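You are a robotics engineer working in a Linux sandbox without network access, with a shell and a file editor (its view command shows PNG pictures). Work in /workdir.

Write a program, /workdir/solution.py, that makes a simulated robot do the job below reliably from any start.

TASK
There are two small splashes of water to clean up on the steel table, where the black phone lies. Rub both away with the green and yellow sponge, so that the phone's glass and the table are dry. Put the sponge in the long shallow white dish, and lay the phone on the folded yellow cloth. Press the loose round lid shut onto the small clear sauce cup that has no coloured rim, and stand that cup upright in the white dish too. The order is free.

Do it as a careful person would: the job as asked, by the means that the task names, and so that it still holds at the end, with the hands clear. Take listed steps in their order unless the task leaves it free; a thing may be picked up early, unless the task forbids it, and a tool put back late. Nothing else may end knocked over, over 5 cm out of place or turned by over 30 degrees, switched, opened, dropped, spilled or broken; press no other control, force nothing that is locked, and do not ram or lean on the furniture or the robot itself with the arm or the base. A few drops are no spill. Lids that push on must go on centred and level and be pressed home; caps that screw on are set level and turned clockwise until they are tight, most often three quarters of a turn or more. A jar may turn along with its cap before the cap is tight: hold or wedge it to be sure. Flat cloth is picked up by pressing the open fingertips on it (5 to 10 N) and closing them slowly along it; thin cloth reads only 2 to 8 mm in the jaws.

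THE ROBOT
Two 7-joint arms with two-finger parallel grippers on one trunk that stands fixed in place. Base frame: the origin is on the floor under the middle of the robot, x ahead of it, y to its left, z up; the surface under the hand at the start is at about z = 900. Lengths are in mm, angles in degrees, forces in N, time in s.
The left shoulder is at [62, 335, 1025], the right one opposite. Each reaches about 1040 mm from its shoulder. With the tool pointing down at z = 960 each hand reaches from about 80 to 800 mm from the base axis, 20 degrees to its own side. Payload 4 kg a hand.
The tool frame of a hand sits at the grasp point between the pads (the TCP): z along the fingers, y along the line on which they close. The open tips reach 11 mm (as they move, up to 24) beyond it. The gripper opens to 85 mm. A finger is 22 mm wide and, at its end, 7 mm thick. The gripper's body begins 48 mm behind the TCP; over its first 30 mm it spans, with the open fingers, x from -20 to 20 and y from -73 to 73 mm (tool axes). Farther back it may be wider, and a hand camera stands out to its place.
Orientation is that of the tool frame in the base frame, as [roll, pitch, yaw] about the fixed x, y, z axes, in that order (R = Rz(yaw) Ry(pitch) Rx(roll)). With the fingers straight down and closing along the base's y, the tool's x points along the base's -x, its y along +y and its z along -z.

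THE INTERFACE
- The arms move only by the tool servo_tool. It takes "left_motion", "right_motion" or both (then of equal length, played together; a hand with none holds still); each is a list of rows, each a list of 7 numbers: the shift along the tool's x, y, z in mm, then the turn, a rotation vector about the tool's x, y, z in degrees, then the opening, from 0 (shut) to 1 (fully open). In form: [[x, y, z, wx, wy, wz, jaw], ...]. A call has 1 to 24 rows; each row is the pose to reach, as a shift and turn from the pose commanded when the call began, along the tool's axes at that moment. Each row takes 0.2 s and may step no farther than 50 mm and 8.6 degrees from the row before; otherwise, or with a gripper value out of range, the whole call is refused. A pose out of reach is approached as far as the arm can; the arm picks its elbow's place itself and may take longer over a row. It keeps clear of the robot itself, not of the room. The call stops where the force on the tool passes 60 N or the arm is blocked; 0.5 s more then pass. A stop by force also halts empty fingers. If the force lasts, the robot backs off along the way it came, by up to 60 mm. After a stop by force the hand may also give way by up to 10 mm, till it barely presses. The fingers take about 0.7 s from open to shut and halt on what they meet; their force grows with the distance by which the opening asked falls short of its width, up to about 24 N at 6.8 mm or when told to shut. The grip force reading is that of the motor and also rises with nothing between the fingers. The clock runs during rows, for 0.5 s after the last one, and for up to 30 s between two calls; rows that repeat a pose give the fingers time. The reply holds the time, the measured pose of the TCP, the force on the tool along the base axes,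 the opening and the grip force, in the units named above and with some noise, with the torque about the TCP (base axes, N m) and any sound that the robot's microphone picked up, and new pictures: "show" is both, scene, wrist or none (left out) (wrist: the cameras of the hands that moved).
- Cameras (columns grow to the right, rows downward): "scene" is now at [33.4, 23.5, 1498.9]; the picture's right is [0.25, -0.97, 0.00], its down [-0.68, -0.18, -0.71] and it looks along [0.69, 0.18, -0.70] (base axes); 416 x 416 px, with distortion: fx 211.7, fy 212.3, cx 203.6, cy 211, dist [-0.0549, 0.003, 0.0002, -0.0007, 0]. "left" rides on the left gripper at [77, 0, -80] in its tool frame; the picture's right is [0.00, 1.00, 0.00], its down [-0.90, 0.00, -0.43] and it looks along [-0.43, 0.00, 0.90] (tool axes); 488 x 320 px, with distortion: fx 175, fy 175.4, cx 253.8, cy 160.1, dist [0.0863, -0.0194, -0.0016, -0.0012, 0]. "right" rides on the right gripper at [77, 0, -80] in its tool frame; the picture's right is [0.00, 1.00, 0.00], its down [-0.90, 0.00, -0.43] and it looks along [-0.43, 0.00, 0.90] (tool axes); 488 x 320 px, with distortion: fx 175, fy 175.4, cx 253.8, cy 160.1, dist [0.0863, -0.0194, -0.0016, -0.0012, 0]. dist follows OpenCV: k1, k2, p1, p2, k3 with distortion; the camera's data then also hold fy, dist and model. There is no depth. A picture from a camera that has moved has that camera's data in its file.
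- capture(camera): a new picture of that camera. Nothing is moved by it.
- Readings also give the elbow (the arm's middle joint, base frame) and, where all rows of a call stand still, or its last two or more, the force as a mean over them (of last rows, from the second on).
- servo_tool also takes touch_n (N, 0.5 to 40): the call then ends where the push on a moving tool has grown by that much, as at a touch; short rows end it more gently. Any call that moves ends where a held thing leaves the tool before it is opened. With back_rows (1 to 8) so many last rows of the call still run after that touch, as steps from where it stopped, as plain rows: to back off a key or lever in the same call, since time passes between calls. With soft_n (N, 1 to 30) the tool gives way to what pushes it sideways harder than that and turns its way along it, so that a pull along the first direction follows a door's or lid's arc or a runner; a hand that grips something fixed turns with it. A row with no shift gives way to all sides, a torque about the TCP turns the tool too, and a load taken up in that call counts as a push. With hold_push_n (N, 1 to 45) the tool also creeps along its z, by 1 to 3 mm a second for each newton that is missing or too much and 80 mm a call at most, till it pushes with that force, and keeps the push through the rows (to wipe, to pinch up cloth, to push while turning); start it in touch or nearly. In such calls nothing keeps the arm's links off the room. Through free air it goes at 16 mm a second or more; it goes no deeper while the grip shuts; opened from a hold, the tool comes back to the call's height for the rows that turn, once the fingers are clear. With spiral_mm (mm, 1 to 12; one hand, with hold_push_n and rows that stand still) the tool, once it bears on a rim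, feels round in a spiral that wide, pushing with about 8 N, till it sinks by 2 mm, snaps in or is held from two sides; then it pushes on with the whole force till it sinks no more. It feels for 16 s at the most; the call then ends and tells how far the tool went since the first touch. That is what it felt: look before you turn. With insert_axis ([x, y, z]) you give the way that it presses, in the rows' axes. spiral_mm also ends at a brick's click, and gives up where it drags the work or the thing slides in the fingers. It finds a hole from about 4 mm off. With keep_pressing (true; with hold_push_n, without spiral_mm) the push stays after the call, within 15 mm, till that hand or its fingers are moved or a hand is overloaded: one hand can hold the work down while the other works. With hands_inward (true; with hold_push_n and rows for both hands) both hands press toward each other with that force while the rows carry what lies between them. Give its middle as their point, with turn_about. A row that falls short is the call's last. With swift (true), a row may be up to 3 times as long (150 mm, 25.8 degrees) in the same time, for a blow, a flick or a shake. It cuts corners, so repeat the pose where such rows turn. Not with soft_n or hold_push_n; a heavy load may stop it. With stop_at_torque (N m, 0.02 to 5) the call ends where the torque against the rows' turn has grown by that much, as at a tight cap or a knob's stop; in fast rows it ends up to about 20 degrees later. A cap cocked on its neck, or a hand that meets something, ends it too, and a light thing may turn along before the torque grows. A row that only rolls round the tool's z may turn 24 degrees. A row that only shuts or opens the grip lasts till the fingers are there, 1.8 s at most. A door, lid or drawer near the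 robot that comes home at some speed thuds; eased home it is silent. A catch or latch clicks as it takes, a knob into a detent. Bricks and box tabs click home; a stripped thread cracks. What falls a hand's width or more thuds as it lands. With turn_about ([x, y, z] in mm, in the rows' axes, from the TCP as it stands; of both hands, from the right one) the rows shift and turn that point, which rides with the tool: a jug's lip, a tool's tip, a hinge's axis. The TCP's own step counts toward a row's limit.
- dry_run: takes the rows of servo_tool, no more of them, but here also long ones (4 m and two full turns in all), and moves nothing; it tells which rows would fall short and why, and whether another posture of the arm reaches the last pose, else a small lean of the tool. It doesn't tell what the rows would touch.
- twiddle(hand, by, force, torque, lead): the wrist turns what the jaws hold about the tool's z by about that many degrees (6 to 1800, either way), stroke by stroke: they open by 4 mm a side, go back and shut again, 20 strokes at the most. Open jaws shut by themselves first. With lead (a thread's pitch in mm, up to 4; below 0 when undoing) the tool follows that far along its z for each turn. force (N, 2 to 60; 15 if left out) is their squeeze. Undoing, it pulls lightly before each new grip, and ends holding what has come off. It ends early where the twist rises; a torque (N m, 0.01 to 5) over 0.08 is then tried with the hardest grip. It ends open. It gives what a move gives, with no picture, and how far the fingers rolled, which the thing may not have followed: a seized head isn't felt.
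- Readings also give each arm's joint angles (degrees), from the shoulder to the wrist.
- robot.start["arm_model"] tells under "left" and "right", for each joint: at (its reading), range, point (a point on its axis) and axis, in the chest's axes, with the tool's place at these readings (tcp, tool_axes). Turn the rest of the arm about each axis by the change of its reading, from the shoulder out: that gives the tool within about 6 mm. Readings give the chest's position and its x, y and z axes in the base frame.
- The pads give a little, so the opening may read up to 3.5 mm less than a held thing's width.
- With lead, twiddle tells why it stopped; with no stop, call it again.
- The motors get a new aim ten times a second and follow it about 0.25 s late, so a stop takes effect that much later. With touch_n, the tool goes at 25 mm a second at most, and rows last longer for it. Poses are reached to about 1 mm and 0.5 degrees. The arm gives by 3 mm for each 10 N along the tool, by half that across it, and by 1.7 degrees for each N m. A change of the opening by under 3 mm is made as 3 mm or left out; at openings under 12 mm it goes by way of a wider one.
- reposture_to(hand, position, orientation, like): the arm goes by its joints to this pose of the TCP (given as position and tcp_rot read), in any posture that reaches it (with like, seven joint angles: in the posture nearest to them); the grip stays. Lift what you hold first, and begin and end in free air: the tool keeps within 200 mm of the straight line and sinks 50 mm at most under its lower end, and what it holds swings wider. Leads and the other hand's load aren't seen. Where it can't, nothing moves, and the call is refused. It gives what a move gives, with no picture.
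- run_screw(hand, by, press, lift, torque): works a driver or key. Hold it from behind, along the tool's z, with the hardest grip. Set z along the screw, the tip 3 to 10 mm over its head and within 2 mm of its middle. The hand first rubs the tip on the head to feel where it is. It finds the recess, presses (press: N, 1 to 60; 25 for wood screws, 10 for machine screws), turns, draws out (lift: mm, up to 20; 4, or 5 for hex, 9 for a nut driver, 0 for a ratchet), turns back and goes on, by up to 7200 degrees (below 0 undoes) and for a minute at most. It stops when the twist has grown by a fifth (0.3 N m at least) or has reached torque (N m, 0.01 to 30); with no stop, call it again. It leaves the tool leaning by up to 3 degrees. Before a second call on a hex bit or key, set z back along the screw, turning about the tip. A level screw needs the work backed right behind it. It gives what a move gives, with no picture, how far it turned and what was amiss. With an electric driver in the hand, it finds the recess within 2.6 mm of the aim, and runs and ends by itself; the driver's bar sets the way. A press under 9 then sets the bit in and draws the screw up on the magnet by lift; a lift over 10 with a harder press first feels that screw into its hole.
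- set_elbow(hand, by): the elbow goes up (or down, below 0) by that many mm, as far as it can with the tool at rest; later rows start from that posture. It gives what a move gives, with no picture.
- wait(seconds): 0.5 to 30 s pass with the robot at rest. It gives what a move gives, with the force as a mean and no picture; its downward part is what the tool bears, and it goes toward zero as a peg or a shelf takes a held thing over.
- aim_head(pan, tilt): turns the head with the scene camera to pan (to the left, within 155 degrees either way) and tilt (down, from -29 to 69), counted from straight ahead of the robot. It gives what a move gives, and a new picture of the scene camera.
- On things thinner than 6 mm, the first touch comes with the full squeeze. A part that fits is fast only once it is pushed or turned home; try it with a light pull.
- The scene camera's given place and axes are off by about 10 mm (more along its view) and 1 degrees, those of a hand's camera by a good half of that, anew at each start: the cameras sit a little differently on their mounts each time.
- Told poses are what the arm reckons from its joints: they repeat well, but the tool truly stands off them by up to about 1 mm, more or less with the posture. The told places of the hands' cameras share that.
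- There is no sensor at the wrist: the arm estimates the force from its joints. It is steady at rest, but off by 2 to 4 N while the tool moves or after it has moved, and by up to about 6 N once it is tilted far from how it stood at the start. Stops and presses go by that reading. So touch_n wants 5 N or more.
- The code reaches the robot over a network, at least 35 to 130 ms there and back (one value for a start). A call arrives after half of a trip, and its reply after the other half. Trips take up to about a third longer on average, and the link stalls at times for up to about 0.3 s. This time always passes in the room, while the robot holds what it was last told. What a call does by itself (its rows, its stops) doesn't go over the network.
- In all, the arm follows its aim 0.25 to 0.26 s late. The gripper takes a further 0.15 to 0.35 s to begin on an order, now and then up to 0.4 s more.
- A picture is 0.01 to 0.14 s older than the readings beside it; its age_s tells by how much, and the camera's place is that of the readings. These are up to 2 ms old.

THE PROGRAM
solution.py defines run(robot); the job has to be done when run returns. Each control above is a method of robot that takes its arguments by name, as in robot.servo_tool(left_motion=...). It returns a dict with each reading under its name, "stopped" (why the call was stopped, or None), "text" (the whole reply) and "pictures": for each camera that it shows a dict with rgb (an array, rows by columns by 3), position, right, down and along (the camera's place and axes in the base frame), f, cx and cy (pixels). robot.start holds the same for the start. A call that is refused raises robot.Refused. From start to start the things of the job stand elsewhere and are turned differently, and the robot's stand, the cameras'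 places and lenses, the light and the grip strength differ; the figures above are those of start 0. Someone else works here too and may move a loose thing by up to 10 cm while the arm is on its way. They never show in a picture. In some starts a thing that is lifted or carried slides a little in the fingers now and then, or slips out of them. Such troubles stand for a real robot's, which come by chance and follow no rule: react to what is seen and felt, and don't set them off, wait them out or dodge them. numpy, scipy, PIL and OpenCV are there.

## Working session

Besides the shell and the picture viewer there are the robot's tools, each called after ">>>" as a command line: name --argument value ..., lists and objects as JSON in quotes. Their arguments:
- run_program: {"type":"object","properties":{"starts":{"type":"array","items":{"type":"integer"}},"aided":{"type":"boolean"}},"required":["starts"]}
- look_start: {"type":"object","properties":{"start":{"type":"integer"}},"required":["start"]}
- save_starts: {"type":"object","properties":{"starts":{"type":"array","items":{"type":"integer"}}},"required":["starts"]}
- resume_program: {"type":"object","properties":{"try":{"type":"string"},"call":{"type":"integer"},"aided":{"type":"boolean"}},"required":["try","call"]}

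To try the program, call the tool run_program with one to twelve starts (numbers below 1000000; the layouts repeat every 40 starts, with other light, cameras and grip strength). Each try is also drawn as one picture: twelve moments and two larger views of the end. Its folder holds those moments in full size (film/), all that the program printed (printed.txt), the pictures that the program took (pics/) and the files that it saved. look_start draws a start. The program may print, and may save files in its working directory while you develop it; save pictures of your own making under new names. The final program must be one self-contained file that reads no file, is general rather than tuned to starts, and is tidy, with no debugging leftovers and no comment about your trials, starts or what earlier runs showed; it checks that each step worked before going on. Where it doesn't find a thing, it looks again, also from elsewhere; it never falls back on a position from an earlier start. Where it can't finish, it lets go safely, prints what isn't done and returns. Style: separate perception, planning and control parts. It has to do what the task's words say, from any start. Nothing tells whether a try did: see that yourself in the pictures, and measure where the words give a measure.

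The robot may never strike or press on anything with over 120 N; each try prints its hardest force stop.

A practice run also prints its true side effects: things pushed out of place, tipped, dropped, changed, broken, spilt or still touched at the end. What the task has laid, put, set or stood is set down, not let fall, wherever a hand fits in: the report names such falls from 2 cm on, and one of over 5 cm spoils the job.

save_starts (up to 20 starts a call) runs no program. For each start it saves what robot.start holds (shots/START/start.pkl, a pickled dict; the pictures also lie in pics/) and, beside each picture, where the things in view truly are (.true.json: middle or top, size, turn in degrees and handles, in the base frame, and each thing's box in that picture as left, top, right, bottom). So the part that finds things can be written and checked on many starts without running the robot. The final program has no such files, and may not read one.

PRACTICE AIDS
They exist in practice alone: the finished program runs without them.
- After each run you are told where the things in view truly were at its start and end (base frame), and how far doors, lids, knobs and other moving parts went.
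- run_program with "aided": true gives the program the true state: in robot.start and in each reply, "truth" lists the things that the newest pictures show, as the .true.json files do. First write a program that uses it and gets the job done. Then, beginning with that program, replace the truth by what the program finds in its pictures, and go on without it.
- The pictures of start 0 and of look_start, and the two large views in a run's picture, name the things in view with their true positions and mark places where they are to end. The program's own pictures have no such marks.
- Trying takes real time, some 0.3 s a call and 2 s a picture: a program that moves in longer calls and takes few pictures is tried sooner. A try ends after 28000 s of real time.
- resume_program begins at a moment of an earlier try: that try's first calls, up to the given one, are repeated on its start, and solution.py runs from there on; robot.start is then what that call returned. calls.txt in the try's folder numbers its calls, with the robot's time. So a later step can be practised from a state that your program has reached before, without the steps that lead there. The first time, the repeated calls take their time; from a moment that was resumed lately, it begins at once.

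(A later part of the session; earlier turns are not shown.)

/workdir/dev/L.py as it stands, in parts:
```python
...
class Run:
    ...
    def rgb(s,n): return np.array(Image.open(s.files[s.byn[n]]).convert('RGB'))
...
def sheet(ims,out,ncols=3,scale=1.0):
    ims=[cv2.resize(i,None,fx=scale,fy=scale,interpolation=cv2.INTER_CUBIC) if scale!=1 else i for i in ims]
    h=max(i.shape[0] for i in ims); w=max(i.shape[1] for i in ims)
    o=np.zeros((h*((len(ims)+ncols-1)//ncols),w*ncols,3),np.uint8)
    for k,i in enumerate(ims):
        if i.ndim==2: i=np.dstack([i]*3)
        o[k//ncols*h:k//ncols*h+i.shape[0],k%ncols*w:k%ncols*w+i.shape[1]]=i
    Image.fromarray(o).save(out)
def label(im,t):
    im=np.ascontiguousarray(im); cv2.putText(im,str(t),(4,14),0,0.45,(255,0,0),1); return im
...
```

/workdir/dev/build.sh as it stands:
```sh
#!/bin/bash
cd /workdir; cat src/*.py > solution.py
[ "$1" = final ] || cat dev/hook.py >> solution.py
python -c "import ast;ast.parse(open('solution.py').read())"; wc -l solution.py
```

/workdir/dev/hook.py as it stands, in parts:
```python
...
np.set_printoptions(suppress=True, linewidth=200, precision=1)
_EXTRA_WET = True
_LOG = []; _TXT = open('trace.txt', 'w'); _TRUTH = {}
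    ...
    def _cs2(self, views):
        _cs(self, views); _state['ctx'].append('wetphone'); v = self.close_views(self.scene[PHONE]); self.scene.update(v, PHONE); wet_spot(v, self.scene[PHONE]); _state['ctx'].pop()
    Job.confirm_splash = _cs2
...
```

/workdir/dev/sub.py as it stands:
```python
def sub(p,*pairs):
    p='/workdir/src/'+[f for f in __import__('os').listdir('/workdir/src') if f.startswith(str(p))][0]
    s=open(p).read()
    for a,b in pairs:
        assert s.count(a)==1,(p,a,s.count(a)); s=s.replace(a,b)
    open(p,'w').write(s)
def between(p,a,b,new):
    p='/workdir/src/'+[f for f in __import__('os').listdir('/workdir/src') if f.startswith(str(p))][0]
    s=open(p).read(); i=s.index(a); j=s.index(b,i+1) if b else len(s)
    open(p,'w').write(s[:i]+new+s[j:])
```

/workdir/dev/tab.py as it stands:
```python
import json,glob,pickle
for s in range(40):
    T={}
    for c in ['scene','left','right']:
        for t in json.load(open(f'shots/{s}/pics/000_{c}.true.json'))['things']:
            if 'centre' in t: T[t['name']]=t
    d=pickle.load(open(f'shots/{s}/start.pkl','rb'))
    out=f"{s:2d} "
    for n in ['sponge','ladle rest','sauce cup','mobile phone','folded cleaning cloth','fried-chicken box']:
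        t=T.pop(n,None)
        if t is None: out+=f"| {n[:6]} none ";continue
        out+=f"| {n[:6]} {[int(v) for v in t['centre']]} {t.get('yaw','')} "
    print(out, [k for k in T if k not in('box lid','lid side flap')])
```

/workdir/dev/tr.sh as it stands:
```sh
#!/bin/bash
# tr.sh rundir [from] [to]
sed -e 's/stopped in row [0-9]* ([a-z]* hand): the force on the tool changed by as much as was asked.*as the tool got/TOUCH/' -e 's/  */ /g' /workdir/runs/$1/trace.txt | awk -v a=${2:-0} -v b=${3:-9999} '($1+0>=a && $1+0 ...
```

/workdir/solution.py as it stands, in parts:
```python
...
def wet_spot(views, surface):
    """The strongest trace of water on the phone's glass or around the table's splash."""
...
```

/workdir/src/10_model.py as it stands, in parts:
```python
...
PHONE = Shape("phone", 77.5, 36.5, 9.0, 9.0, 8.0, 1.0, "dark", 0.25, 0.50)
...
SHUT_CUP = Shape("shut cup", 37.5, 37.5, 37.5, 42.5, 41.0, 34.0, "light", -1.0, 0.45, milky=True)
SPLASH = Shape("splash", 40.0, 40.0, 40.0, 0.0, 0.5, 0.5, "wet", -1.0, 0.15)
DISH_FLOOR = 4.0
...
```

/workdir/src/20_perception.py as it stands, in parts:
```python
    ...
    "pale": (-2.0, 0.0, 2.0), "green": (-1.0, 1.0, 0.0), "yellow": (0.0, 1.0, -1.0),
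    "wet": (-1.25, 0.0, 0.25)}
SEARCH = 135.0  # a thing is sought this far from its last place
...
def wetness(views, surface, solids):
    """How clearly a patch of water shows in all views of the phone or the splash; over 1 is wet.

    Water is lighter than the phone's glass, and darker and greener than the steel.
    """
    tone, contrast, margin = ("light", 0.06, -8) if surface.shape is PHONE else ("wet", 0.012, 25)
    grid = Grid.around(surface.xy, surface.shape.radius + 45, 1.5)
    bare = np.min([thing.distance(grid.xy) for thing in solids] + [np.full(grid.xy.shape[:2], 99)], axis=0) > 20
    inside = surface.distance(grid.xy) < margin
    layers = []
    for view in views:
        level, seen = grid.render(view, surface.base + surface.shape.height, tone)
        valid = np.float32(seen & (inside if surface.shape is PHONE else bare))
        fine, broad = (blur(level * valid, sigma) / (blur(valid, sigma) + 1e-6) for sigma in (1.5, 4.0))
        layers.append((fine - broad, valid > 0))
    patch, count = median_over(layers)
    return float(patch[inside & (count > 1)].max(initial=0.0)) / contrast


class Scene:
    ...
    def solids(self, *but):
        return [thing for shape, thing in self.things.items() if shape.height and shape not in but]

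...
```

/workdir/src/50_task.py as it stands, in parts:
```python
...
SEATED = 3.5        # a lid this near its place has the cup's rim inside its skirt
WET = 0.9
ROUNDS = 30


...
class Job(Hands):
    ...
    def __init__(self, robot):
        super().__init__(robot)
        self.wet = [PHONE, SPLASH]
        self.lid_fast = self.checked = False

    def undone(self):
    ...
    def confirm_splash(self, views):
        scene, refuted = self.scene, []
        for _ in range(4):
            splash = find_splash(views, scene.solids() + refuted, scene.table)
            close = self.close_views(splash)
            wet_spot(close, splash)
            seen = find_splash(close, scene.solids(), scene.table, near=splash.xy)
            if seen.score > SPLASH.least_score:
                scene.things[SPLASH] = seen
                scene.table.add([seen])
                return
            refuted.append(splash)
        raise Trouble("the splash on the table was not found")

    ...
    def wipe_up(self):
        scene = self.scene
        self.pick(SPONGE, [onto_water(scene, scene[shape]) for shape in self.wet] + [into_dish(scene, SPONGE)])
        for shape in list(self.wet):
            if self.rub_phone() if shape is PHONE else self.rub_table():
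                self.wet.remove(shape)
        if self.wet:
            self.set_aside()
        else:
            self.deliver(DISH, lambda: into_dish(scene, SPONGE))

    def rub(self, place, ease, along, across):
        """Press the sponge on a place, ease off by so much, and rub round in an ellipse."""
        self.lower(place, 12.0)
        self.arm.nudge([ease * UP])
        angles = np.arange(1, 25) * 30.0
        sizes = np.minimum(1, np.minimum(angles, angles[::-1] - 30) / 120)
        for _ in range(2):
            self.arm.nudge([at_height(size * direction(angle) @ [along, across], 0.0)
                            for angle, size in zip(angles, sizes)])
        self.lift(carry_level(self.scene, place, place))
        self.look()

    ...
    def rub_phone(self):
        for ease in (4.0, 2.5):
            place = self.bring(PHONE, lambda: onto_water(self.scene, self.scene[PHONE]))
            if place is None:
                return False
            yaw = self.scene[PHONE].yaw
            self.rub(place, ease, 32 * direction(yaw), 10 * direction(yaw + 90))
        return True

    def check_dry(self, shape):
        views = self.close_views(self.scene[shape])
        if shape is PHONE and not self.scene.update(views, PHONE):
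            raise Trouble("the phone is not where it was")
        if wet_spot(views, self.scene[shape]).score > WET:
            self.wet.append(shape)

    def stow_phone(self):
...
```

```bash
cd /workdir && python - <<'EOF'
import sys; sys.path.insert(0,'dev')
from sub import *
sub(10,('"wet", -1.0, 0.15)','"wet", -1.0, 0.35)'))
sub(20,('''    "wet": (-1.25, 0.0, 0.25)}''','''    "wet": (-1.25, 0.0, 0.25), "tint": (-1.2, 0.7, 0.4)}'''),
 ('("light", 0.06, -8) if surface.shape is PHONE else ("wet", 0.012, 25)','("light", 0.085, -8) if surface.shape is PHONE else ("tint", 0.009, 25)'))
sub(50,('WET = 0.9\n',''),('            wet_spot(close, splash)\n',''),
 ('for ease in (4.0, 2.5):','for _ in range(2):'),('self.rub(place, ease, 32','self.rub(place, 4.0, 32'),
 ('''        if wet_spot(views, self.scene[shape]).score > WET:
            self.wet.append(shape)
''','''        if wetness(views, self.scene[shape], self.scene.solids()) > 1:
            self.wet.append(shape)
'''))
EOF
sed -i "s/_wrap(globals(), 'wet_spot', .*/_wrap(globals(), 'wetness', lambda r, v, s, o: f'{s.shape.name} {r:.2f}')/; s/wet_spot(v, self.scene\[PHONE\])/wetness(v, self.scene[PHONE], [])/" dev/hook.py; grep -n "wet" dev/hook.py; python dev/tab.py | head -50
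```

```text
73:_wrap(globals(), 'wetness', lambda r, v, s, o: f'{s.shape.name} {r:.2f}')
80:        _cs(self, views); _state['ctx'].append('wetphone'); v = self.close_views(self.scene[PHONE]); self.scene.update(v, PHONE); wetness(v, self.scene[PHONE], []); _state['ctx'].pop()
 0 | sponge [489, 93, 916]  | ladle  [548, 311, 912] 27.0 | sauce  [674, -34, 920] 93.0 | mobile [781, -188, 904] 19.0 | folded [780, 155, 910] -90.0 | fried- [699, -465, 987] 80.0  []
 1 | sponge [378, -36, 916]  | ladle  [433, 408, 912] -92.0 | sauce  [469, 79, 920] -149.0 | mobile [700, -194, 904] -64.0 | folded [680, 155, 910] -90.0 | fried- none  []
 2 | sponge [569, 0, 916]  | ladle  [550, 200, 912] 0.0 | sauce  [703, -61, 920] -64.0 | mobile [800, -194, 904] -64.0 | folded [749, 156, 910] 1.0 | fried- [699, -465, 987] 80.0  []
 3 | sponge [457, -74, 916]  | ladle  [521, 157, 912] -10.0 | sauce  [611, -239, 920] 93.0 | mobile [750, -244, 904] -64.0 | folded [730, 105, 910] -90.0 | fried- none  ['rice meal box', 'sauce cup lid']
 4 | sponge [494, -27, 916]  | ladle  [532, 210, 912] 20.0 | sauce  [717, -119, 920] 160.0 | mobile [800, -244, 904] -64.0 | folded [780, 105, 910] -90.0 | fried- none  ['rice meal box']
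 5 | sponge [435, -34, 916]  | ladle  [523, 186, 912] -176.0 | sauce  [671, 6, 920] -1.0 | mobile [750, -194, 904] -64.0 | folded [730, 155, 910] -90.0 | fried- none  ['sauce cup lid', 'rice meal box']
 6 | sponge [581, -14, 916]  | ladle  [547, 382, 912] -79.0 | sauce  [698, -61, 920] 75.0 | mobile [800, -194, 904] -64.0 | folded [780, 155, 910] -90.0 | fried- none  []
 7 | sponge [457, -35, 916]  | ladle  [488, 246, 912] 154.0 | sauce  [627, -41, 920] 100.0 | mobile [750, -194, 904] -64.0 | folded [730, 155, 910] -90.0 | fried- none  ['rice meal box']
 8 | sponge [444, -82, 916]  | ladle  [489, 326, 912] -147.0 | sauce  [592, -110, 920] 88.0 | mobile [750, -244, 904] -64.0 | folded [730, 105, 910] -90.0 | fried- none  []
 9 | sponge [447, -34, 916]  | ladle  [469, 235, 912] 12.0 | sauce  [669, -47, 920] -149.0 | mobile [732, -201, 904] 179.0 | folded [751, 155, 910] 87.0 | fried- none  ['rice meal box']
10 | sponge [594, -25, 916]  | ladle  [559, 283, 912] -178.0 | sauce  [718, -32, 920] -10.0 | mobile [800, -194, 904] -64.0 | folded [780, 155, 910] -90.0 | fried- [699, -465, 987] 80.0  []
11 | sponge [542, -28, 916]  | ladle  [580, 417, 912] -179.0 | sauce  [650, -20, 920] -90.0 | mobile [750, -194, 904] -64.0 | folded [725, 136, 910] -72.0 | fried- none  []
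12 | sponge [532, -48, 916]  | ladle  [471, 205, 912] -157.0 | sauce  [687, -100, 920] -174.0 | mobile [750, -244, 904] -64.0 | folded [743, 98, 910] -76.0 | fried- none  []
13 | sponge [481, 96, 916]  | ladle  [448, 346, 912] 2.0 | sauce  [614, -39, 920] 120.0 | mobile [750, -194, 904] -64.0 | folded [730, 155, 910] -90.0 | fried- [649, -465, 987] 80.0  ['rice meal box', 'sauce cup lid']
14 | sponge [436, 16, 916]  | ladle  [471, 240, 912] 2.0 | sauce  [689, 37, 920] -98.0 | mobile [750, -144, 904] -64.0 | folded [715, 208, 910] -168.0 | fried- [508, -556, 959] -67.0  ['sauce cup lid']
15 | sponge [465, -50, 916]  | ladle  [500, 194, 912] 1.0 | sauce  [674, -116, 920] 29.0 | mobile [750, -244, 904] -64.0 | folded [730, 105, 910] -90.0 | fried- [649, -515, 987] 80.0  ['sauce cup lid']
16 | sponge [469, 60, 916]  | ladle  [419, 285, 912] 5.0 | sauce  [549, -64, 920] 103.0 | mobile [700, -244, 904] -64.0 | folded [680, 105, 910] -90.0 | fried- none  []
17 | sponge [384, 33, 916]  | ladle  [420, 320, 912] -1.0 | sauce  [636, -22, 920] -105.0 | mobile [700, -144, 904] -64.0 | folded [680, 205, 910] -90.0 | fried- [604, -500, 982] 54.0  ['rice meal box', 'sauce cup lid']
18 | sponge [484, -33, 916]  | ladle  [479, 237, 912] -10.0 | sauce  [646, -68, 920] -88.0 | mobile [750, -194, 904] -64.0 | folded [681, 148, 910] 12.0 | fried- none  ['rice meal box']
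19 | sponge [416, -29, 916]  | ladle  [420, 186, 912] 173.0 | sauce  [557, -55, 920] -3.0 | mobile [700, -244, 904] -64.0 | folded [655, 104, 910] 100.0 | fried- [599, -515, 987] 80.0  ['rice meal box', 'sauce cup lid', 'crumpled wrapper']
20 | sponge [476, 7, 916]  | ladle  [509, 398, 912] 136.0 | sauce  [653, -103, 920] -51.0 | mobile [750, -244, 904] -64.0 | folded [748, 102, 910] 17.0 | fried- [649, -515, 987] 80.0  ['sauce cup lid']
21 | sponge [481, 16, 916]  | ladle  [500, 250, 912] 0.0 | sauce  [631, -2, 920] -50.0 | mobile [750, -144, 904] -64.0 | folded [691, 199, 910] -85.0 | fried- none  ['rice meal box']
22 | sponge [476, 43, 916]  | ladle  [481, 417, 912] -159.0 | sauce  [610, -93, 920] -102.0 | mobile [750, -194, 904] -64.0 | folded [730, 155, 910] -90.0 | fried- none  []
23 | sponge [434, 35, 916]  | ladle  [492, 322, 912] -21.0 | sauce  [604, 12, 920] -178.0 | mobile [750, -144, 904] -64.0 | folded [746, 203, 910] 101.0 | fried- [649, -415, 987] 80.0  ['sauce cup lid']
24 | sponge [411, -57, 916]  | ladle  [471, 273, 912] 12.0 | sauce  [588, -54, 920] 53.0 | mobile [700, -244, 904] -64.0 | folded [680, 105, 910] -90.0 | fried- none  ['rice meal box', 'sauce cup lid']
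25 | sponge [459, 149, 916]  | ladle  [505, 387, 912] -67.0 | sauce  [651, -39, 920] 50.0 | mobile [750, -194, 904] -64.0 | folded [730, 155, 910] -90.0 | fried- none  []
26 | sponge [434, 73, 916]  | ladle  [437, 332, 912] -1.0 | sauce  [575, 55, 920] -89.0 | mobile [750, -144, 904] -64.0 | folded [730, 205, 910] -90.0 | fried- [649, -415, 987] 80.0  ['sauce cup lid']
27 | sponge [600, 46, 916]  | ladle  [501, 358, 912] -172.0 | sauce  [724, -43, 920] 17.0 | mobile [801, -206, 904] -179.0 | folded [788, 146, 910] -176.0 | fried- none  []
28 | sponge [549, -82, 916]  | ladle  [608, 197, 912] 178.0 | sauce  [650, -94, 920] -112.0 | mobile [800, -244, 904] -64.0 | folded [798, 112, 910] 7.0 | fried- none  ['rice meal box']
29 | sponge [435, 3, 916]  | ladle  [437, 221, 912] 1.0 | sauce  [643, -65, 920] 148.0 | mobile [750, -194, 904] -64.0 | folded [699, 155, 910] -135.0 | fried- [649, -465, 987] 80.0  ['sauce cup lid', 'rice meal box']
30 | sponge [556, 205, 916]  | ladle  [522, 408, 912] 168.0 | sauce  [593, 31, 920] 128.0 | mobile [732, -147, 904] -1.0 | folded [730, 205, 910] -90.0 | fried- none  []
31 | sponge [410, -24, 916]  | ladle  [450, 200, 912] 0.0 | sauce  [621, -58, 920] -120.0 | mobile [700, -194, 904] -64.0 | folded [680, 155, 910] -90.0 | fried- none  []
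32 | sponge [433, -24, 916]  | ladle  [470, 265, 912] 6.0 | sauce  [671, -51, 920] 0.0 | mobile [750, -194, 904] -64.0 | folded [674, 136, 910] 91.0 | fried- none  ['rice meal box']
33 | sponge [540, -10, 916]  | ladle  [524, 221, 912] -12.0 | sauce  [655, -61, 920] 70.0 | mobile [800, -194, 904] -64.0 | folded [755, 142, 910] 111.0 | fried- none  []
34 | sponge [454, 150, 916]  | ladle  [489, 427, 912] 66.0 | sauce  [669, -13, 920] 175.0 | mobile [750, -144, 904] -64.0 | folded [755, 206, 910] -172.0 | fried- none  []
35 | sponge [494, 105, 916]  | ladle  [507, 444, 912] 46.0 | sauce  [674, -52, 920] -3.0 | mobile [750, -194, 904] -64.0 | folded [708, 148, 910] 11.0 | fried- [649, -465, 987] 80.0  ['sauce cup lid']
36 | sponge [531, -22, 916]  | ladle  [500, 200, 912] 0.0 | sauce  [649, 1, 920] -105.0 | mobile [750, -194, 904] -64.0 | folded [730, 155, 910] -90.0 | fried- [649, -465, 987] 80.0  ['rice meal box', 'sauce cup lid']
37 | sponge [399, -38, 916]  | ladle  [430, 253, 912] 6.0 | sauce  [595, -108, 920] 123.0 | mobile [701, -184, 904] 3.0 | folded [656, 140, 910] 3.0 | fried- none  ['rice meal box', 'sauce cup lid']
38 | sponge [485, 42, 916]  | ladle  [485, 481, 912] 164.0 | sauce  [366, 32, 920] -86.0 | mobile [696, -163, 904] 164.0 | folded [647, 215, 910] 75.0 | fried- [599, -415, 987] 80.0  ['rice meal box']
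39 | sponge [456, -1, 916]  | ladle  [502, 239, 912] -3.0 | sauce  [609, -21, 920] -54.0 | mobile [750, -194, 904] -64.0 | folded [706, 144, 910] 105.0 | fried- none  ['rice meal box']
```

```bash
cd /workdir && python - <<'EOF'
import sys; sys.path.insert(0,'dev')
from sub import *
sub(50,('ROUNDS = 30\n','WIPES = 3           # a surface is rubbed at most so often\nROUNDS = 30\n'),
('''        self.wet = [PHONE, SPLASH]
''','''        self.wet = [PHONE, SPLASH]
        self.wipes = dict.fromkeys(self.wet, 0)
'''),
('''                self.wet.remove(shape)
''','''                self.wet.remove(shape)
                self.wipes[shape] += 1
'''),
('''        if wetness(views, self.scene[shape], self.scene.solids()) > 1:
            self.wet.append(shape)
''','''        if wetness(views, self.scene[shape], self.scene.solids()) > 1:
            if self.wipes[shape] < WIPES:
                self.wet.append(shape)
            else:
                print(f"Not done: the {shape.name} still looks wet after rubbing.")
'''))
EOF
sed -i 's/^_EXTRA_WET = True/_EXTRA_WET = False/' dev/hook.py; dev/build.sh
```

```text
1570 solution.py
```

>>> run_program --starts '[0,11,9,27,38,1]' --aided true

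```text
start 0: the program ran to its end; ended at 544 s after 342 calls; force stops 0; side effects: none; picture: runs/018_start0/film.png
truly, at the start (base frame, mm): sponge middle [489.0, 93.0, 916.0]; ladle rest top [548.0, 311.0, 904.0], turned 27.0 degrees; sauce cup middle [674.0, -34.0, 920.0], turned 93.0 degrees; ladle rest middle [548.0, 311.0, 912.0], turned 27.0 degrees; mobile phone middle [781.0, -188.0, 904.0], turned 19.0 degrees; folded cleaning cloth middle [780.0, 155.0, 910.0], turned -90.0 degrees; lid side flap middle [640.0, -332.0, 933.0], turned to 15.7 degrees (shut 104.0, open 0.0); box lid middle [615.0, -444.0, 916.0], turned to 7.8 degrees (shut 98.0, open 0.0); fried-chicken box middle [699.0, -465.0, 987.0], turned 80.0 degrees
truly, at the end (base frame, mm): sponge middle [571.0, 258.0, 920.0]; ladle rest top [548.0, 311.0, 904.0], turned 27.0 degrees; sauce cup middle [521.0, 363.0, 924.0], turned 121.0 degrees; ladle rest middle [548.0, 311.0, 912.0], turned 27.0 degrees; mobile phone middle [776.0, 155.0, 925.0], turned 76.0 degrees; folded cleaning cloth middle [780.0, 155.0, 910.0], turned -90.0 degrees; lid side flap middle [515.0, -527.0, 965.0], turned to 99.4 degrees (shut 104.0, open 0.0); box lid middle [529.0, -618.0, 961.0], turned to 98.4 degrees (shut 98.0, open 0.0); sauce cup lid middle [521.0, 363.0, 942.0], turned -46.0 degrees; fried-chicken box middle [558.0, -606.0, 959.0], turned -67.0 degrees; box lid middle [615.0, -444.0, 916.0], turned to 7.8 degrees (shut 98.0, open 0.0); lid side flap middle [600.0, -559.0, 908.0], turned to 1.3 degrees (shut 104.0, open 0.0); box lid middle [638.0, -492.0, 916.0], turned to 9.8 degrees (shut 98.0, open 0.0); fried-chicken box middle [699.0, -465.0, 987.0],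 turned 80.0 degrees; lid side flap middle [640.0, -332.0, 933.0], turned to 15.7 degrees (shut 104.0, open 0.0); fried-chicken box middle [704.0, -550.0, 982.0], turned 54.0 degrees
truly, parts that move: lid side flap turns from 104 (shut) to 0 (open) degrees: 15.7 at the start, 1.3 to 15.7 on the way, 1.3 at the end; box lid turns from 98 (shut) to 0 (open) degrees: 7.8 at the start, 1.5 to 7.8 on the way, 7.8 at the end; box lid turns from 98 (shut) to 0 (open) degrees: 98.4 at the start, 98.4 to 98.4 on the way, 98.4 at the end; box lid turns from 98 (shut) to 0 (open) degrees: 7.8 at the start, 7.8 to 7.8 on the way, 7.8 at the end; lid side flap turns from 104 (shut) to 0 (open) degrees: 15.7 at the start, 15.7 to 15.7 on the way, 15.7 at the end; box lid turns from 98 (shut) to 0 (open) degrees: 9.8 at the start, 9.8 to 9.8 on the way, 9.8 at the end; lid side flap turns from 104 (shut) to 0 (open) degrees: 1.3 at the start, 1.3 to 1.3 on the way, 1.3 at the end; lid side flap turns from 104 (shut) to 0 (open) degrees: 3.6 at the start, 3.6 to 3.6 on the way, 3.6 at the end
Trouble: the cup is not where it was.
Trouble: the cloth is not where it was.

start 11: the program ran to its end; ended at 1005 s after 567 calls; force stops 0; side effects: none; picture: runs/018_start11/film.png
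truly, at the start (base frame, mm): sponge middle [542.0, -28.0, 916.0]; ladle rest top [580.0, 417.0, 904.0], turned -179.0 degrees; sauce cup middle [650.0, -20.0, 920.0], turned -90.0 degrees; ladle rest middle [580.0, 417.0, 912.0], turned -179.0 degrees; mobile phone middle [750.0, -194.0, 904.0], turned -64.0 degrees; folded cleaning cloth middle [725.0, 136.0, 910.0], turned -72.0 degrees; lid side flap middle [590.0, -332.0, 933.0], turned to 15.7 degrees (shut 104.0, open 0.0)
truly, at the end (base frame, mm): sponge middle [581.0, 361.0, 920.0]; ladle rest top [581.0, 418.0, 904.0], turned -179.0 degrees; sauce cup middle [580.0, 477.0, 924.0], turned -29.0 degrees; ladle rest middle [581.0, 418.0, 912.0], turned -179.0 degrees; mobile phone middle [714.0, 128.0, 925.0], turned -57.0 degrees; folded cleaning cloth middle [725.0, 136.0, 910.0], turned -72.0 degrees; box lid middle [479.0, -618.0, 961.0], turned to 98.4 degrees (shut 98.0, open 0.0); fried-chicken box middle [508.0, -606.0, 959.0], turned -67.0 degrees; sauce cup lid middle [580.0, 477.0, 942.0], turned -29.0 degrees; box lid middle [565.0, -444.0, 916.0], turned to 7.8 degrees (shut 98.0, open 0.0); lid side flap middle [550.0, -559.0, 908.0], turned to 1.3 degrees (shut 104.0, open 0.0); box lid middle [588.0, -492.0, 916.0], turned to 9.8 degrees (shut 98.0, open 0.0); fried-chicken box middle [649.0, -465.0, 987.0], turned 80.0 degrees; fried-chicken box middle [654.0, -550.0, 982.0], turned 54.0 degrees; lid side flap middle [590.0, -332.0, 933.0], turned to 15.7 degrees (shut 104.0, open 0.0); corner tab middle [670.0, 556.0, 901.0], turned to 0.0 degrees (shut 89.0, open 0.0)
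truly, parts that move: lid side flap turns from 104 (shut) to 0 (open) degrees: 15.7 at the start, 1.3 to 15.7 on the way, 15.7 at the end; box lid turns from 98 (shut) to 0 (open) degrees: 98.4 at the start, 98.4 to 98.4 on the way, 98.4 at the end; box lid turns from 98 (shut) to 0 (open) degrees: 7.8 at the start, 7.8 to 7.8 on the way, 7.8 at the end; lid side flap turns from 104 (shut) to 0 (open) degrees: 15.7 at the start, 15.7 to 15.7 on the way, 15.7 at the end; box lid turns from 98 (shut) to 0 (open) degrees: 9.8 at the start, 9.8 to 9.8 on the way, 9.8 at the end; lid side flap turns from 104 (shut) to 0 (open) degrees: 1.3 at the start, 1.3 to 1.3 on the way, 1.3 at the end; lid side flap turns from 104 (shut) to 0 (open) degrees: 3.6 at the start, 3.6 to 3.6 on the way, 3.6 at the end; lid side flap turns from 101 (shut) to 0 (open) degrees: -0 at the start, -0 to -0 on the way, -0 at the end
Trouble: the sponge has slipped out.
Trouble: the sponge has slipped out.
Trouble: the sponge has slipped out.
Trouble: the sponge has slipped out.
Trouble: the sponge has slipped out.
Not done: the phone still looks wet after rubbing.

start 9: the program ran to its end; ended at 334 s after 196 calls; force stops 0; side effects: none; picture: runs/018_start9/film.png
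truly, at the start (base frame, mm): sponge middle [447.0, -34.0, 916.0]; ladle rest top [469.0, 235.0, 904.0], turned 12.0 degrees; sauce cup middle [669.0, -47.0, 920.0], turned -149.0 degrees; ladle rest middle [469.0, 235.0, 912.0], turned 12.0 degrees; mobile phone middle [732.0, -201.0, 904.0], turned 179.0 degrees; folded cleaning cloth middle [751.0, 155.0, 910.0], turned 87.0 degrees; lid side flap middle [590.0, -332.0, 933.0], turned to 15.7 degrees (shut 104.0, open 0.0); lid side flap middle [824.0, 275.0, 1016.0], turned to -0.0 degrees (shut 101.0, open 0.0); rice meal box middle [735.0, 395.0, 929.0], turned -88.0 degrees
truly, at the end (base frame, mm): sponge middle [479.0, 177.0, 920.0]; ladle rest top [469.0, 235.0, 904.0], turned 12.0 degrees; sauce cup middle [458.0, 292.0, 924.0], turned -124.0 degrees; ladle rest middle [469.0, 235.0, 912.0], turned 12.0 degrees; mobile phone middle [753.0, 154.0, 925.0], turned 119.0 degrees; folded cleaning cloth middle [751.0, 155.0, 910.0], turned 87.0 degrees; box lid middle [479.0, -618.0, 961.0], turned to 98.4 degrees (shut 98.0, open 0.0); fried-chicken box middle [508.0, -606.0, 959.0], turned -67.0 degrees; sauce cup lid middle [458.0, 292.0, 942.0], turned -64.0 degrees; box lid middle [565.0, -444.0, 916.0], turned to 7.8 degrees (shut 98.0, open 0.0); lid side flap middle [550.0, -559.0, 908.0], turned to 1.3 degrees (shut 104.0, open 0.0); box lid middle [588.0, -492.0, 916.0], turned to 9.8 degrees (shut 98.0, open 0.0); fried-chicken box middle [649.0, -465.0, 987.0], turned 80.0 degrees; fried-chicken box middle [654.0, -550.0, 982.0], turned 54.0 degrees; lid side flap middle [590.0, -332.0, 933.0], turned to 15.7 degrees (shut 104.0, open 0.0)
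truly, parts that move: lid side flap turns from 104 (shut) to 0 (open) degrees: 15.7 at the start, 15.7 to 15.7 on the way, 15.7 at the end; lid side flap turns from 101 (shut) to 0 (open) degrees: -0 at the start, -0 to -0 on the way, -0 at the end; lid side flap turns from 104 (shut) to 0 (open) degrees: 15.7 at the start, 1.3 to 15.7 on the way, 15.7 at the end; corner tab turns from 89 (shut) to 0 (open) degrees: 0 at the start, 0 to 0 on the way, 0 at the end; box lid turns from 98 (shut) to 0 (open) degrees: 98.4 at the start, 98.4 to 98.4 on the way, 98.4 at the end; box lid turns from 98 (shut) to 0 (open) degrees: 7.8 at the start, 7.8 to 7.8 on the way, 7.8 at the end; box lid turns from 98 (shut) to 0 (open) degrees: 9.8 at the start, 9.8 to 9.8 on the way, 9.8 at the end; lid side flap turns from 104 (shut) to 0 (open) degrees: 1.3 at the start, 1.3 to 1.3 on the way, 1.3 at the end

start 27: the program ran to its end; ended at 349 s after 208 calls; force stops 0; side effects: none; picture: runs/018_start27/film.png
truly, at the start (base frame, mm): sponge middle [600.0, 46.0, 916.0]; ladle rest top [501.0, 358.0, 904.0], turned -172.0 degrees; sauce cup middle [724.0, -43.0, 920.0], turned 17.0 degrees; ladle rest middle [501.0, 358.0, 912.0], turned -172.0 degrees; mobile phone middle [801.0, -206.0, 904.0], turned -179.0 degrees; folded cleaning cloth middle [788.0, 146.0, 910.0], turned -176.0 degrees; lid side flap middle [640.0, -332.0, 933.0], turned to 15.7 degrees (shut 104.0, open 0.0)
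truly, at the end (base frame, mm): sponge middle [508.0, 303.0, 920.0]; ladle rest top [501.0, 358.0, 904.0], turned -172.0 degrees; sauce cup middle [494.0, 416.0, 924.0], turned 56.0 degrees; ladle rest middle [501.0, 358.0, 912.0], turned -172.0 degrees; mobile phone middle [788.0, 145.0, 925.0], turned 122.0 degrees; folded cleaning cloth middle [788.0, 146.0, 910.0], turned -176.0 degrees; lid side flap middle [516.0, -527.0, 965.0], turned to 99.4 degrees (shut 104.0, open 0.0); sauce cup lid middle [494.0, 416.0, 942.0], turned -36.0 degrees; box lid middle [528.0, -619.0, 961.0], turned to 98.4 degrees (shut 98.0, open 0.0); fried-chicken box middle [557.0, -607.0, 959.0], turned -68.0 degrees; box lid middle [613.0, -447.0, 917.0], turned to 7.8 degrees (shut 98.0, open 0.0); lid side flap middle [599.0, -563.0, 907.0], turned to 1.3 degrees (shut 104.0, open 0.0); box lid middle [637.0, -494.0, 915.0], turned to 9.7 degrees (shut 98.0, open 0.0); fried-chicken box middle [698.0, -467.0, 987.0], turned 81.0 degrees; lid side flap middle [637.0, -335.0, 933.0], turned to 15.7 degrees (shut 104.0, open 0.0); fried-chicken box middle [704.0, -552.0, 982.0], turned 55.0 degrees
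truly, parts that move: lid side flap turns from 104 (shut) to 0 (open) degrees: 15.7 at the start, 1.3 to 15.7 on the way, 1.3 at the end; box lid turns from 98 (shut) to 0 (open) degrees: 98.4 at the start, 98.4 to 98.4 on the way, 98.4 at the end; box lid turns from 98 (shut) to 0 (open) degrees: 7.8 at the start, 7.8 to 7.8 on the way, 7.8 at the end; lid side flap turns from 104 (shut) to 0 (open) degrees: 15.7 at the start, 15.7 to 15.7 on the way, 15.7 at the end; lid side flap turns from 104 (shut) to 0 (open) degrees: 1.3 at the start, 1.3 to 1.3 on the way, 1.3 at the end; box lid turns from 98 (shut) to 0 (open) degrees: 9.8 at the start, 9.8 to 9.8 on the way, 9.8 at the end; corner tab turns from 89 (shut) to 0 (open) degrees: 0 at the start, 0 to 0 on the way, 0 at the end; corner tab turns from 88 (shut) to 0 (open) degrees: 0 at the start, 0 to 0 on the way, 0 at the end

start 38: the program ran to its end; ended at 668 s after 393 calls; force stops 0; side effects: none; picture: runs/018_start38/film.png
truly, at the start (base frame, mm): sponge middle [485.0, 42.0, 916.0]; ladle rest top [485.0, 481.0, 904.0], turned 164.0 degrees; sauce cup middle [366.0, 32.0, 920.0], turned -86.0 degrees; ladle rest middle [485.0, 481.0, 912.0], turned 164.0 degrees; mobile phone middle [696.0, -163.0, 904.0], turned 164.0 degrees; folded cleaning cloth middle [647.0, 215.0, 910.0], turned 75.0 degrees; lid side flap middle [540.0, -282.0, 933.0], turned to 15.7 degrees (shut 104.0, open 0.0); box lid middle [515.0, -394.0, 916.0], turned to 7.8 degrees (shut 98.0, open 0.0); fried-chicken box middle [599.0, -415.0, 987.0], turned 80.0 degrees; lid side flap middle [774.0, 325.0, 1016.0], turned to -0.0 degrees (shut 101.0, open 0.0); rice meal box middle [685.0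, 445.0, 929.0], turned -88.0 degrees
truly, at the end (base frame, mm): sponge middle [468.0, 427.0, 920.0]; ladle rest top [485.0, 481.0, 904.0], turned 164.0 degrees; sauce cup middle [502.0, 536.0, 924.0], turned -12.0 degrees; ladle rest middle [485.0, 481.0, 912.0], turned 164.0 degrees; mobile phone middle [648.0, 212.0, 925.0], turned 137.0 degrees; folded cleaning cloth middle [647.0, 215.0, 910.0], turned 75.0 degrees; box lid middle [429.0, -568.0, 961.0], turned to 98.4 degrees (shut 98.0, open 0.0); fried-chicken box middle [458.0, -556.0, 959.0], turned -67.0 degrees; sauce cup lid middle [502.0, 536.0, 942.0], turned 131.0 degrees; lid side flap middle [500.0, -509.0, 908.0], turned to 1.3 degrees (shut 104.0, open 0.0); box lid middle [515.0, -394.0, 916.0], turned to 7.8 degrees (shut 98.0, open 0.0); fried-chicken box middle [604.0, -500.0, 982.0], turned 54.0 degrees; fried-chicken box middle [599.0, -415.0, 987.0], turned 80.0 degrees; box lid middle [538.0, -442.0, 916.0], turned to 9.8 degrees (shut 98.0, open 0.0); lid side flap middle [540.0, -282.0, 933.0], turned to 15.7 degrees (shut 104.0, open 0.0); fried-chicken box middle [665.0, -621.0, 995.0], turned 7.0 degrees
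truly, parts that move: lid side flap turns from 104 (shut) to 0 (open) degrees: 15.7 at the start, 15.7 to 15.7 on the way, 15.7 at the end; box lid turns from 98 (shut) to 0 (open) degrees: 7.8 at the start, 1.5 to 98.4 on the way, 7.8 at the end; lid side flap turns from 101 (shut) to 0 (open) degrees: -0 at the start, -0 to -0 on the way, -0 at the end; lid side flap turns from 104 (shut) to 0 (open) degrees: 15.7 at the start, 1.3 to 15.7 on the way, 1.3 at the end; corner tab turns from 89 (shut) to 0 (open) degrees: 0 at the start, 0 to 0 on the way, 0 at the end; corner tab turns from 88 (shut) to 0 (open) degrees: 0 at the start, 0 to 0 on the way, 0 at the end; box lid turns from 98 (shut) to 0 (open) degrees: 98.4 at the start, 98.4 to 98.4 on the way, 98.4 at the end; box lid turns from 98 (shut) to 0 (open) degrees: 7.8 at the start, 7.8 to 7.8 on the way, 7.8 at the end
Trouble: the right arm did not arrive (stopped in row 11 (right hand): the held thing left the tool; the commanded pose is now the measured one).
Trouble: the cup is not where it was.

start 1: the program ran to its end; ended at 335 s after 195 calls; force stops 0; side effects: none; picture: runs/018_start1/film.png
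truly, at the start (base frame, mm): sponge middle [378.0, -36.0, 916.0]; ladle rest top [433.0, 408.0, 904.0], turned -92.0 degrees; sauce cup middle [469.0, 79.0, 920.0], turned -149.0 degrees; ladle rest middle [433.0, 408.0, 912.0], turned -92.0 degrees; mobile phone middle [700.0, -194.0, 904.0], turned -64.0 degrees; folded cleaning cloth middle [680.0, 155.0, 910.0], turned -90.0 degrees; lid side flap middle [540.0, -332.0, 933.0], turned to 15.7 degrees (shut 104.0, open 0.0)
truly, at the end (base frame, mm): sponge middle [494.0, 404.0, 920.0]; ladle rest top [433.0, 408.0, 904.0], turned -92.0 degrees; sauce cup middle [374.0, 410.0, 924.0], turned -46.0 degrees; ladle rest middle [433.0, 408.0, 912.0], turned -92.0 degrees; mobile phone middle [677.0, 153.0, 925.0], turned -58.0 degrees; folded cleaning cloth middle [680.0, 155.0, 910.0], turned -90.0 degrees; sauce cup lid middle [374.0, 410.0, 942.0], turned -28.0 degrees; box lid middle [429.0, -618.0, 961.0], turned to 98.4 degrees (shut 98.0, open 0.0); fried-chicken box middle [458.0, -606.0, 959.0], turned -67.0 degrees; box lid middle [515.0, -444.0, 916.0], turned to 7.8 degrees (shut 98.0, open 0.0); fried-chicken box middle [599.0, -465.0, 987.0], turned 80.0 degrees; lid side flap middle [500.0, -559.0, 908.0], turned to 1.3 degrees (shut 104.0, open 0.0); lid side flap middle [475.0, -589.0, 903.0], turned to 3.6 degrees (shut 104.0, open 0.0); lid side flap middle [540.0, -332.0, 933.0], turned to 15.7 degrees (shut 104.0, open 0.0); corner tab middle [620.0, 556.0, 901.0], turned to 0.0 degrees (shut 89.0, open 0.0); box lid middle [660.0, -487.0, 935.0], turned to 1.5 degrees (shut 98.0, open 0.0)
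truly, parts that move: lid side flap turns from 104 (shut) to 0 (open) degrees: 15.7 at the start, 15.7 to 15.7 on the way, 15.7 at the end; corner tab turns from 89 (shut) to 0 (open) degrees: 0 at the start, 0 to 0 on the way, 0 at the end; corner tab turns from 88 (shut) to 0 (open) degrees: 0 at the start, 0 to 0 on the way, 0 at the end; box lid turns from 98 (shut) to 0 (open) degrees: 7.8 at the start, 7.8 to 7.8 on the way, 7.8 at the end; lid side flap turns from 104 (shut) to 0 (open) degrees: 15.7 at the start, 15.7 to 15.7 on the way, 15.7 at the end; box lid turns from 98 (shut) to 0 (open) degrees: 9.8 at the start, 9.8 to 9.8 on the way, 9.8 at the end; lid side flap turns from 104 (shut) to 0 (open) degrees: 1.3 at the start, 1.3 to 1.3 on the way, 1.3 at the end; lid side flap turns from 104 (shut) to 0 (open) degrees: 3.6 at the start, 3.6 to 3.6 on the way, 3.6 at the end
```

```bash
cd /workdir; grep -n '!!' runs/018_start0/trace.txt; dev/tr.sh 018_start0 0 400 150 | grep -v ' \. [lr] ' | awk '$1>=25 && $1<=75'
```

```text
65: 69  102.0        !! Trouble('the cup is not where it was')
76: 72  108.4          !! Trouble('the lid came to rest too high')
306:267  426.7      !! Trouble('the cloth is not where it was')
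 25 39.6 match -> cloth [775.8 151.2] yaw -1 base 900.0 s=0.77 err [-4.2 -3.8] z 910.0 tilt 0
 25 39.6 match -> sponge [484.9 89.5] yaw 152 base 900.0 s=0.83 err [-4.1 -3.5] z 916.0 tilt None
 25 39.6 match -> phone [ 776.7 -182.1] yaw 110 base 900.0 s=0.85 err [-4.3 5.9] z 904.0 tilt 0
 25 39.6 match -> dish [547.4 306.5] yaw 117 base 900.0 s=0.83 err [-0.6 -4.5] z 912.0 tilt 0
 25 39.6 match -> lid [831.4 -20.3] yaw 0 base 900.0 s=0.86 err [ 1.4 -0.3] z 905.0 tilt 0
 25 39.6 match -> cup [674.1 -33.6] yaw 0 base 900.0 s=0.51 err [0.1 0.4] z 920.0 tilt 0
 25 39.6 first_survey -> {'left': array([-4.9, 0.1, -5.5, 0.1, -0.3, 0.4]), 'right': array([ 4.4, -4. , 0.3, 0.3, 0.3, -0. ])} cloth [776.6 158.2] yaw
 25 39.6 inspect lid
 27 55.9 match -> lid [830.1 -19.8] yaw -0 base 900.0 s=0.90 err [0.1 0.2] z 905.0 tilt 0
 27 55.9 inspect cup
 28 58.9 truth moved sauce cup [674.0, -34.0, 920.0] -> [659.0, 27.0, 920.0] 0
 29 58.9 match -> cup [659.3 27.8] yaw 0 base 900.0 s=0.76 err [ 0.3 -0.2] z 920.0 tilt 0
 29 58.9 confirm_splash 
 29 58.9 find_splash -> splash [ 560. -155.] yaw 0 base 900.0 s=0.62
 30 62.9 truth moved sauce cup [659.0, 28.0, 920.0] -> [652.0, 56.0, 920.0] 0
 35 67.0 find_splash -> splash [ 565. -150.] yaw 0 base 900.0 s=0.58
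 35 67.0 shut_cup
 35 67.0 pick lid 
 37 70.5 match -> lid [829.6 -19.8] yaw -0 base 900.0 s=0.91 err [-0.4 0.2] z 905.0 tilt 0
 38 72.1 line_up -> right lean 36.0 heading 15 stretch 666
 43 80.2 truth moved sauce cup lid [829.0, -20.0, 905.0] -> [829.0, -20.0, 939.0] 0
 44 80.2 see_hold -> off [-0.8 -0.1] turn 0.0 w 77.6 lid [829. -19.6] yaw 15 base 934.6 s=1.00 err [-0. 0.4] z 939.0 tilt 0
 44 80.2 fit_lid
 44 80.2 bring cup 
 45 81.3 truth moved sauce cup lid [829.0, -20.0, 939.0] -> [829.0, -20.0, 953.0] 1
 46 84.1 truth moved sauce cup lid [829.0, -20.0, 953.0] -> [614.0, -50.0, 953.0] 0
 47 84.1 see_hold -> off [-0.8 0.3] turn 0.0 w 77.6 lid [613.8 -49.8] yaw 30 base 948.5 s=1.00 err [-0.2 0.2] z 953.0 tilt 0
 47 84.1 match -> cup [570.7 53.6] yaw 0 base 900.0 s=0.50 err [-81.3 -2.4] z 920.0 tilt 0
 48 85.6 truth moved sauce cup lid [614.0, -50.0, 953.0] -> [527.0, -25.0, 954.0] 0
 49 85.6 see_hold -> off [-0.9 0.3] turn 0.0 w 77.6 lid [526. -24.6] yaw 30 base 949.7 s=1.00 err [0. 0.4] z 954.0 tilt 0
 49 85.6 match -> cup [667.2 68.2] yaw -0 base 900.0 s=0.43 err [15.2 12.2] z 920.0 tilt 0
 50 87.2 truth moved sauce cup lid [526.0, -25.0, 954.0] -> [571.0, -76.0, 953.0] 0
 51 87.2 see_hold -> off [-1. -0.1] turn 0.0 w 77.6 lid [570.8 -75.4] yaw 30 base 948.7 s=1.00 err [-0.2 0.6] z 953.0 tilt 0
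 51 87.2 match -> cup [537. 12.3] yaw 0 base 900.0 s=0.35 err [-115. -43.7] z 920.0 tilt 0
 52 89.0 truth moved sauce cup lid [571.0, -76.0, 953.0] -> [656.0, -95.0, 939.0] 0
 53 89.0 see_hold -> off [-1. -0.4] turn 0.0 w 77.6 lid [655.8 -94.8] yaw 30 base 934.6 s=1.00 err [-0.2 0.2] z 939.0 tilt 0
 53 89.0 match -> cup [598.1 -4.2] yaw -0 base 900.0 s=0.48 err [-53.9 -60.2] z 920.0 tilt 0
 54 90.1 truth moved sauce cup lid [656.0, -95.0, 939.0] -> [657.0, -95.0, 954.0] 0
 55 92.0 truth moved sauce cup lid [657.0, -95.0, 954.0] -> [553.0, -81.0, 953.0] 1
 56 92.0 see_hold -> off [-1.1 0. ] turn 0.0 w 77.6 lid [552.6 -81.1] yaw 30 base 948.5 s=1.00 err [-0.4 -0.1] z 953.0 tilt 1
 56 92.0 match -> cup [504.9 7. ] yaw -0 base 900.0 s=0.41 err [-147.1 -49. ] z 920.0 tilt 0
 57 93.3 truth moved sauce cup lid [553.0, -81.0, 953.0] -> [598.0, -134.0, 954.0] 0
 58 93.3 see_hold -> off [-0.6 -0.2] turn 0.0 w 77.6 lid [ 598.6 -134.3] yaw 30 base 949.8 s=1.00 err [-0.4 0.7] z 954.0 tilt 0
 58 93.3 match -> cup [546.1 -13.6] yaw 0 base 900.0 s=0.56 err [-105.9 -69.6] z 920.0 tilt 0
 59 95.1 truth moved sauce cup lid [599.0, -135.0, 954.0] -> [545.0, -144.0, 938.0] 0
 60 95.1 see_hold -> off [-0.7 -0.1] turn 0.0 w 77.6 lid [ 545.5 -143.9] yaw 30 base 934.3 s=1.00 err [-0.5 0.1] z 939.0 tilt 0
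 60 95.1 match -> cup [500.6 -34.2] yaw -0 base 900.0 s=0.51 err [-151.4 -90.2] z 920.0 tilt 0
 61 96.5 truth moved sauce cup lid [546.0, -144.0, 939.0] -> [501.0, -165.0, 938.0] 0
 62 96.5 see_hold -> off [-1.1 -0. ] turn 0.0 w 77.6 lid [ 500.6 -164.5] yaw 30 base 934.5 s=1.00 err [-0.4 0.5] z 939.0 tilt 0
 62 96.5 match -> cup [463.8 -67.8] yaw 0 base 900.0 s=0.48 err [-188.2 -123.8] z 920.0 tilt 0
 63 97.6 truth moved sauce cup lid [501.0, -165.0, 939.0] -> [501.0, -165.0, 954.0] 1
 64 99.0 truth moved sauce cup lid [501.0, -165.0, 954.0] -> [550.0, -215.0, 952.0] 0
 65 99.0 see_hold -> off [-0.8 0. ] turn 0.0 w 77.6 lid [ 549.6 -214.8] yaw 30 base 948.6 s=1.00 err [-0.4 0.2] z 952.0 tilt 0
 65 99.0 match -> cup [502.9 -92.3] yaw -0 base 900.0 s=0.46 err [-149.1 -148.3] z 920.0 tilt 0
 66 100.4 truth moved sauce cup lid [550.0, -215.0, 952.0] -> [502.0, -222.0, 939.0] 0
 67 100.4 see_hold -> off [-0.8 -0. ] turn 0.0 w 77.6 lid [ 502.4 -221.8] yaw 30 base 935.1 s=1.00 err [0.4 0.2] z 939.0 tilt 0
 67 100.4 match -> cup [ 467.6 -117. ] yaw -0 base 900.0 s=0.49 err [-184.4 -173. ] z 920.0 tilt 0
 68 102.0 truth moved sauce cup lid [502.0, -222.0, 939.0] -> [553.0, -265.0, 939.0] 0
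 69 102.0 see_hold -> off [-0.8 0.1] turn 0.0 w 77.6 lid [ 552.9 -264.4] yaw 30 base 934.5 s=1.00 err [-0.1 0.6] z 939.0 tilt 0
 69 102.0 match -> cup [ 506.6 -131.5] yaw -0 base 900.0 s=0.50 err [-145.4 -187.5] z 920.0 tilt 0
 69 102.0 !! Trouble('the cup is not where it was')
 69 102.0 take_stock
 69 102.0 let_go
 69 102.0 set_aside
 70 103.1 truth moved sauce cup lid [553.0, -265.0, 939.0] -> [553.0, -264.0, 953.0] 0
 71 106.3 truth moved sauce cup lid [553.0, -264.0, 953.0] -> [610.0, 0.0, 952.0] 0
 71 106.3 set_down lid [610. 0.] yaw 30 base 900.0 s=1.00 err [0. 0.] z 952.0 tilt 0
 72 108.4 truth moved sauce cup [652.0, 56.0, 920.0] -> [660.0, 64.0, 920.0] 0
 72 108.4 truth moved sauce cup lid [610.0, 0.0, 952.0] -> [610.0, 0.0, 924.0] 26
 72 108.4 lower -> 20.4
 72 108.4 !! Trouble('the lid came to rest too high')
 73 110.1 truth moved sauce cup lid [610.0, 0.0, 924.0] -> [611.0, 0.0, 920.0] 22
 74 111.5 truth moved sauce cup lid [611.0, 0.0, 920.0] -> [611.0, 2.0, 905.0] 0
```

```bash
cd /workdir && cat > dev/show.py <<'EOF'
import sys; sys.path.insert(0,'/workdir/dev')
from L import *
r=Run(sys.argv[1]); ns=[int(x) for x in sys.argv[2].split(',')]
sc=float(sys.argv[3]) if len(sys.argv)>3 else 1.0
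sheet([label(r.rgb(n),n) for n in ns],'/workdir/dev/v.png',int(sys.argv[4]) if len(sys.argv)>4 else 3,sc)
EOF
python dev/show.py 018_start0 29,47,49,51,53,58
```

```text
(no output)
```

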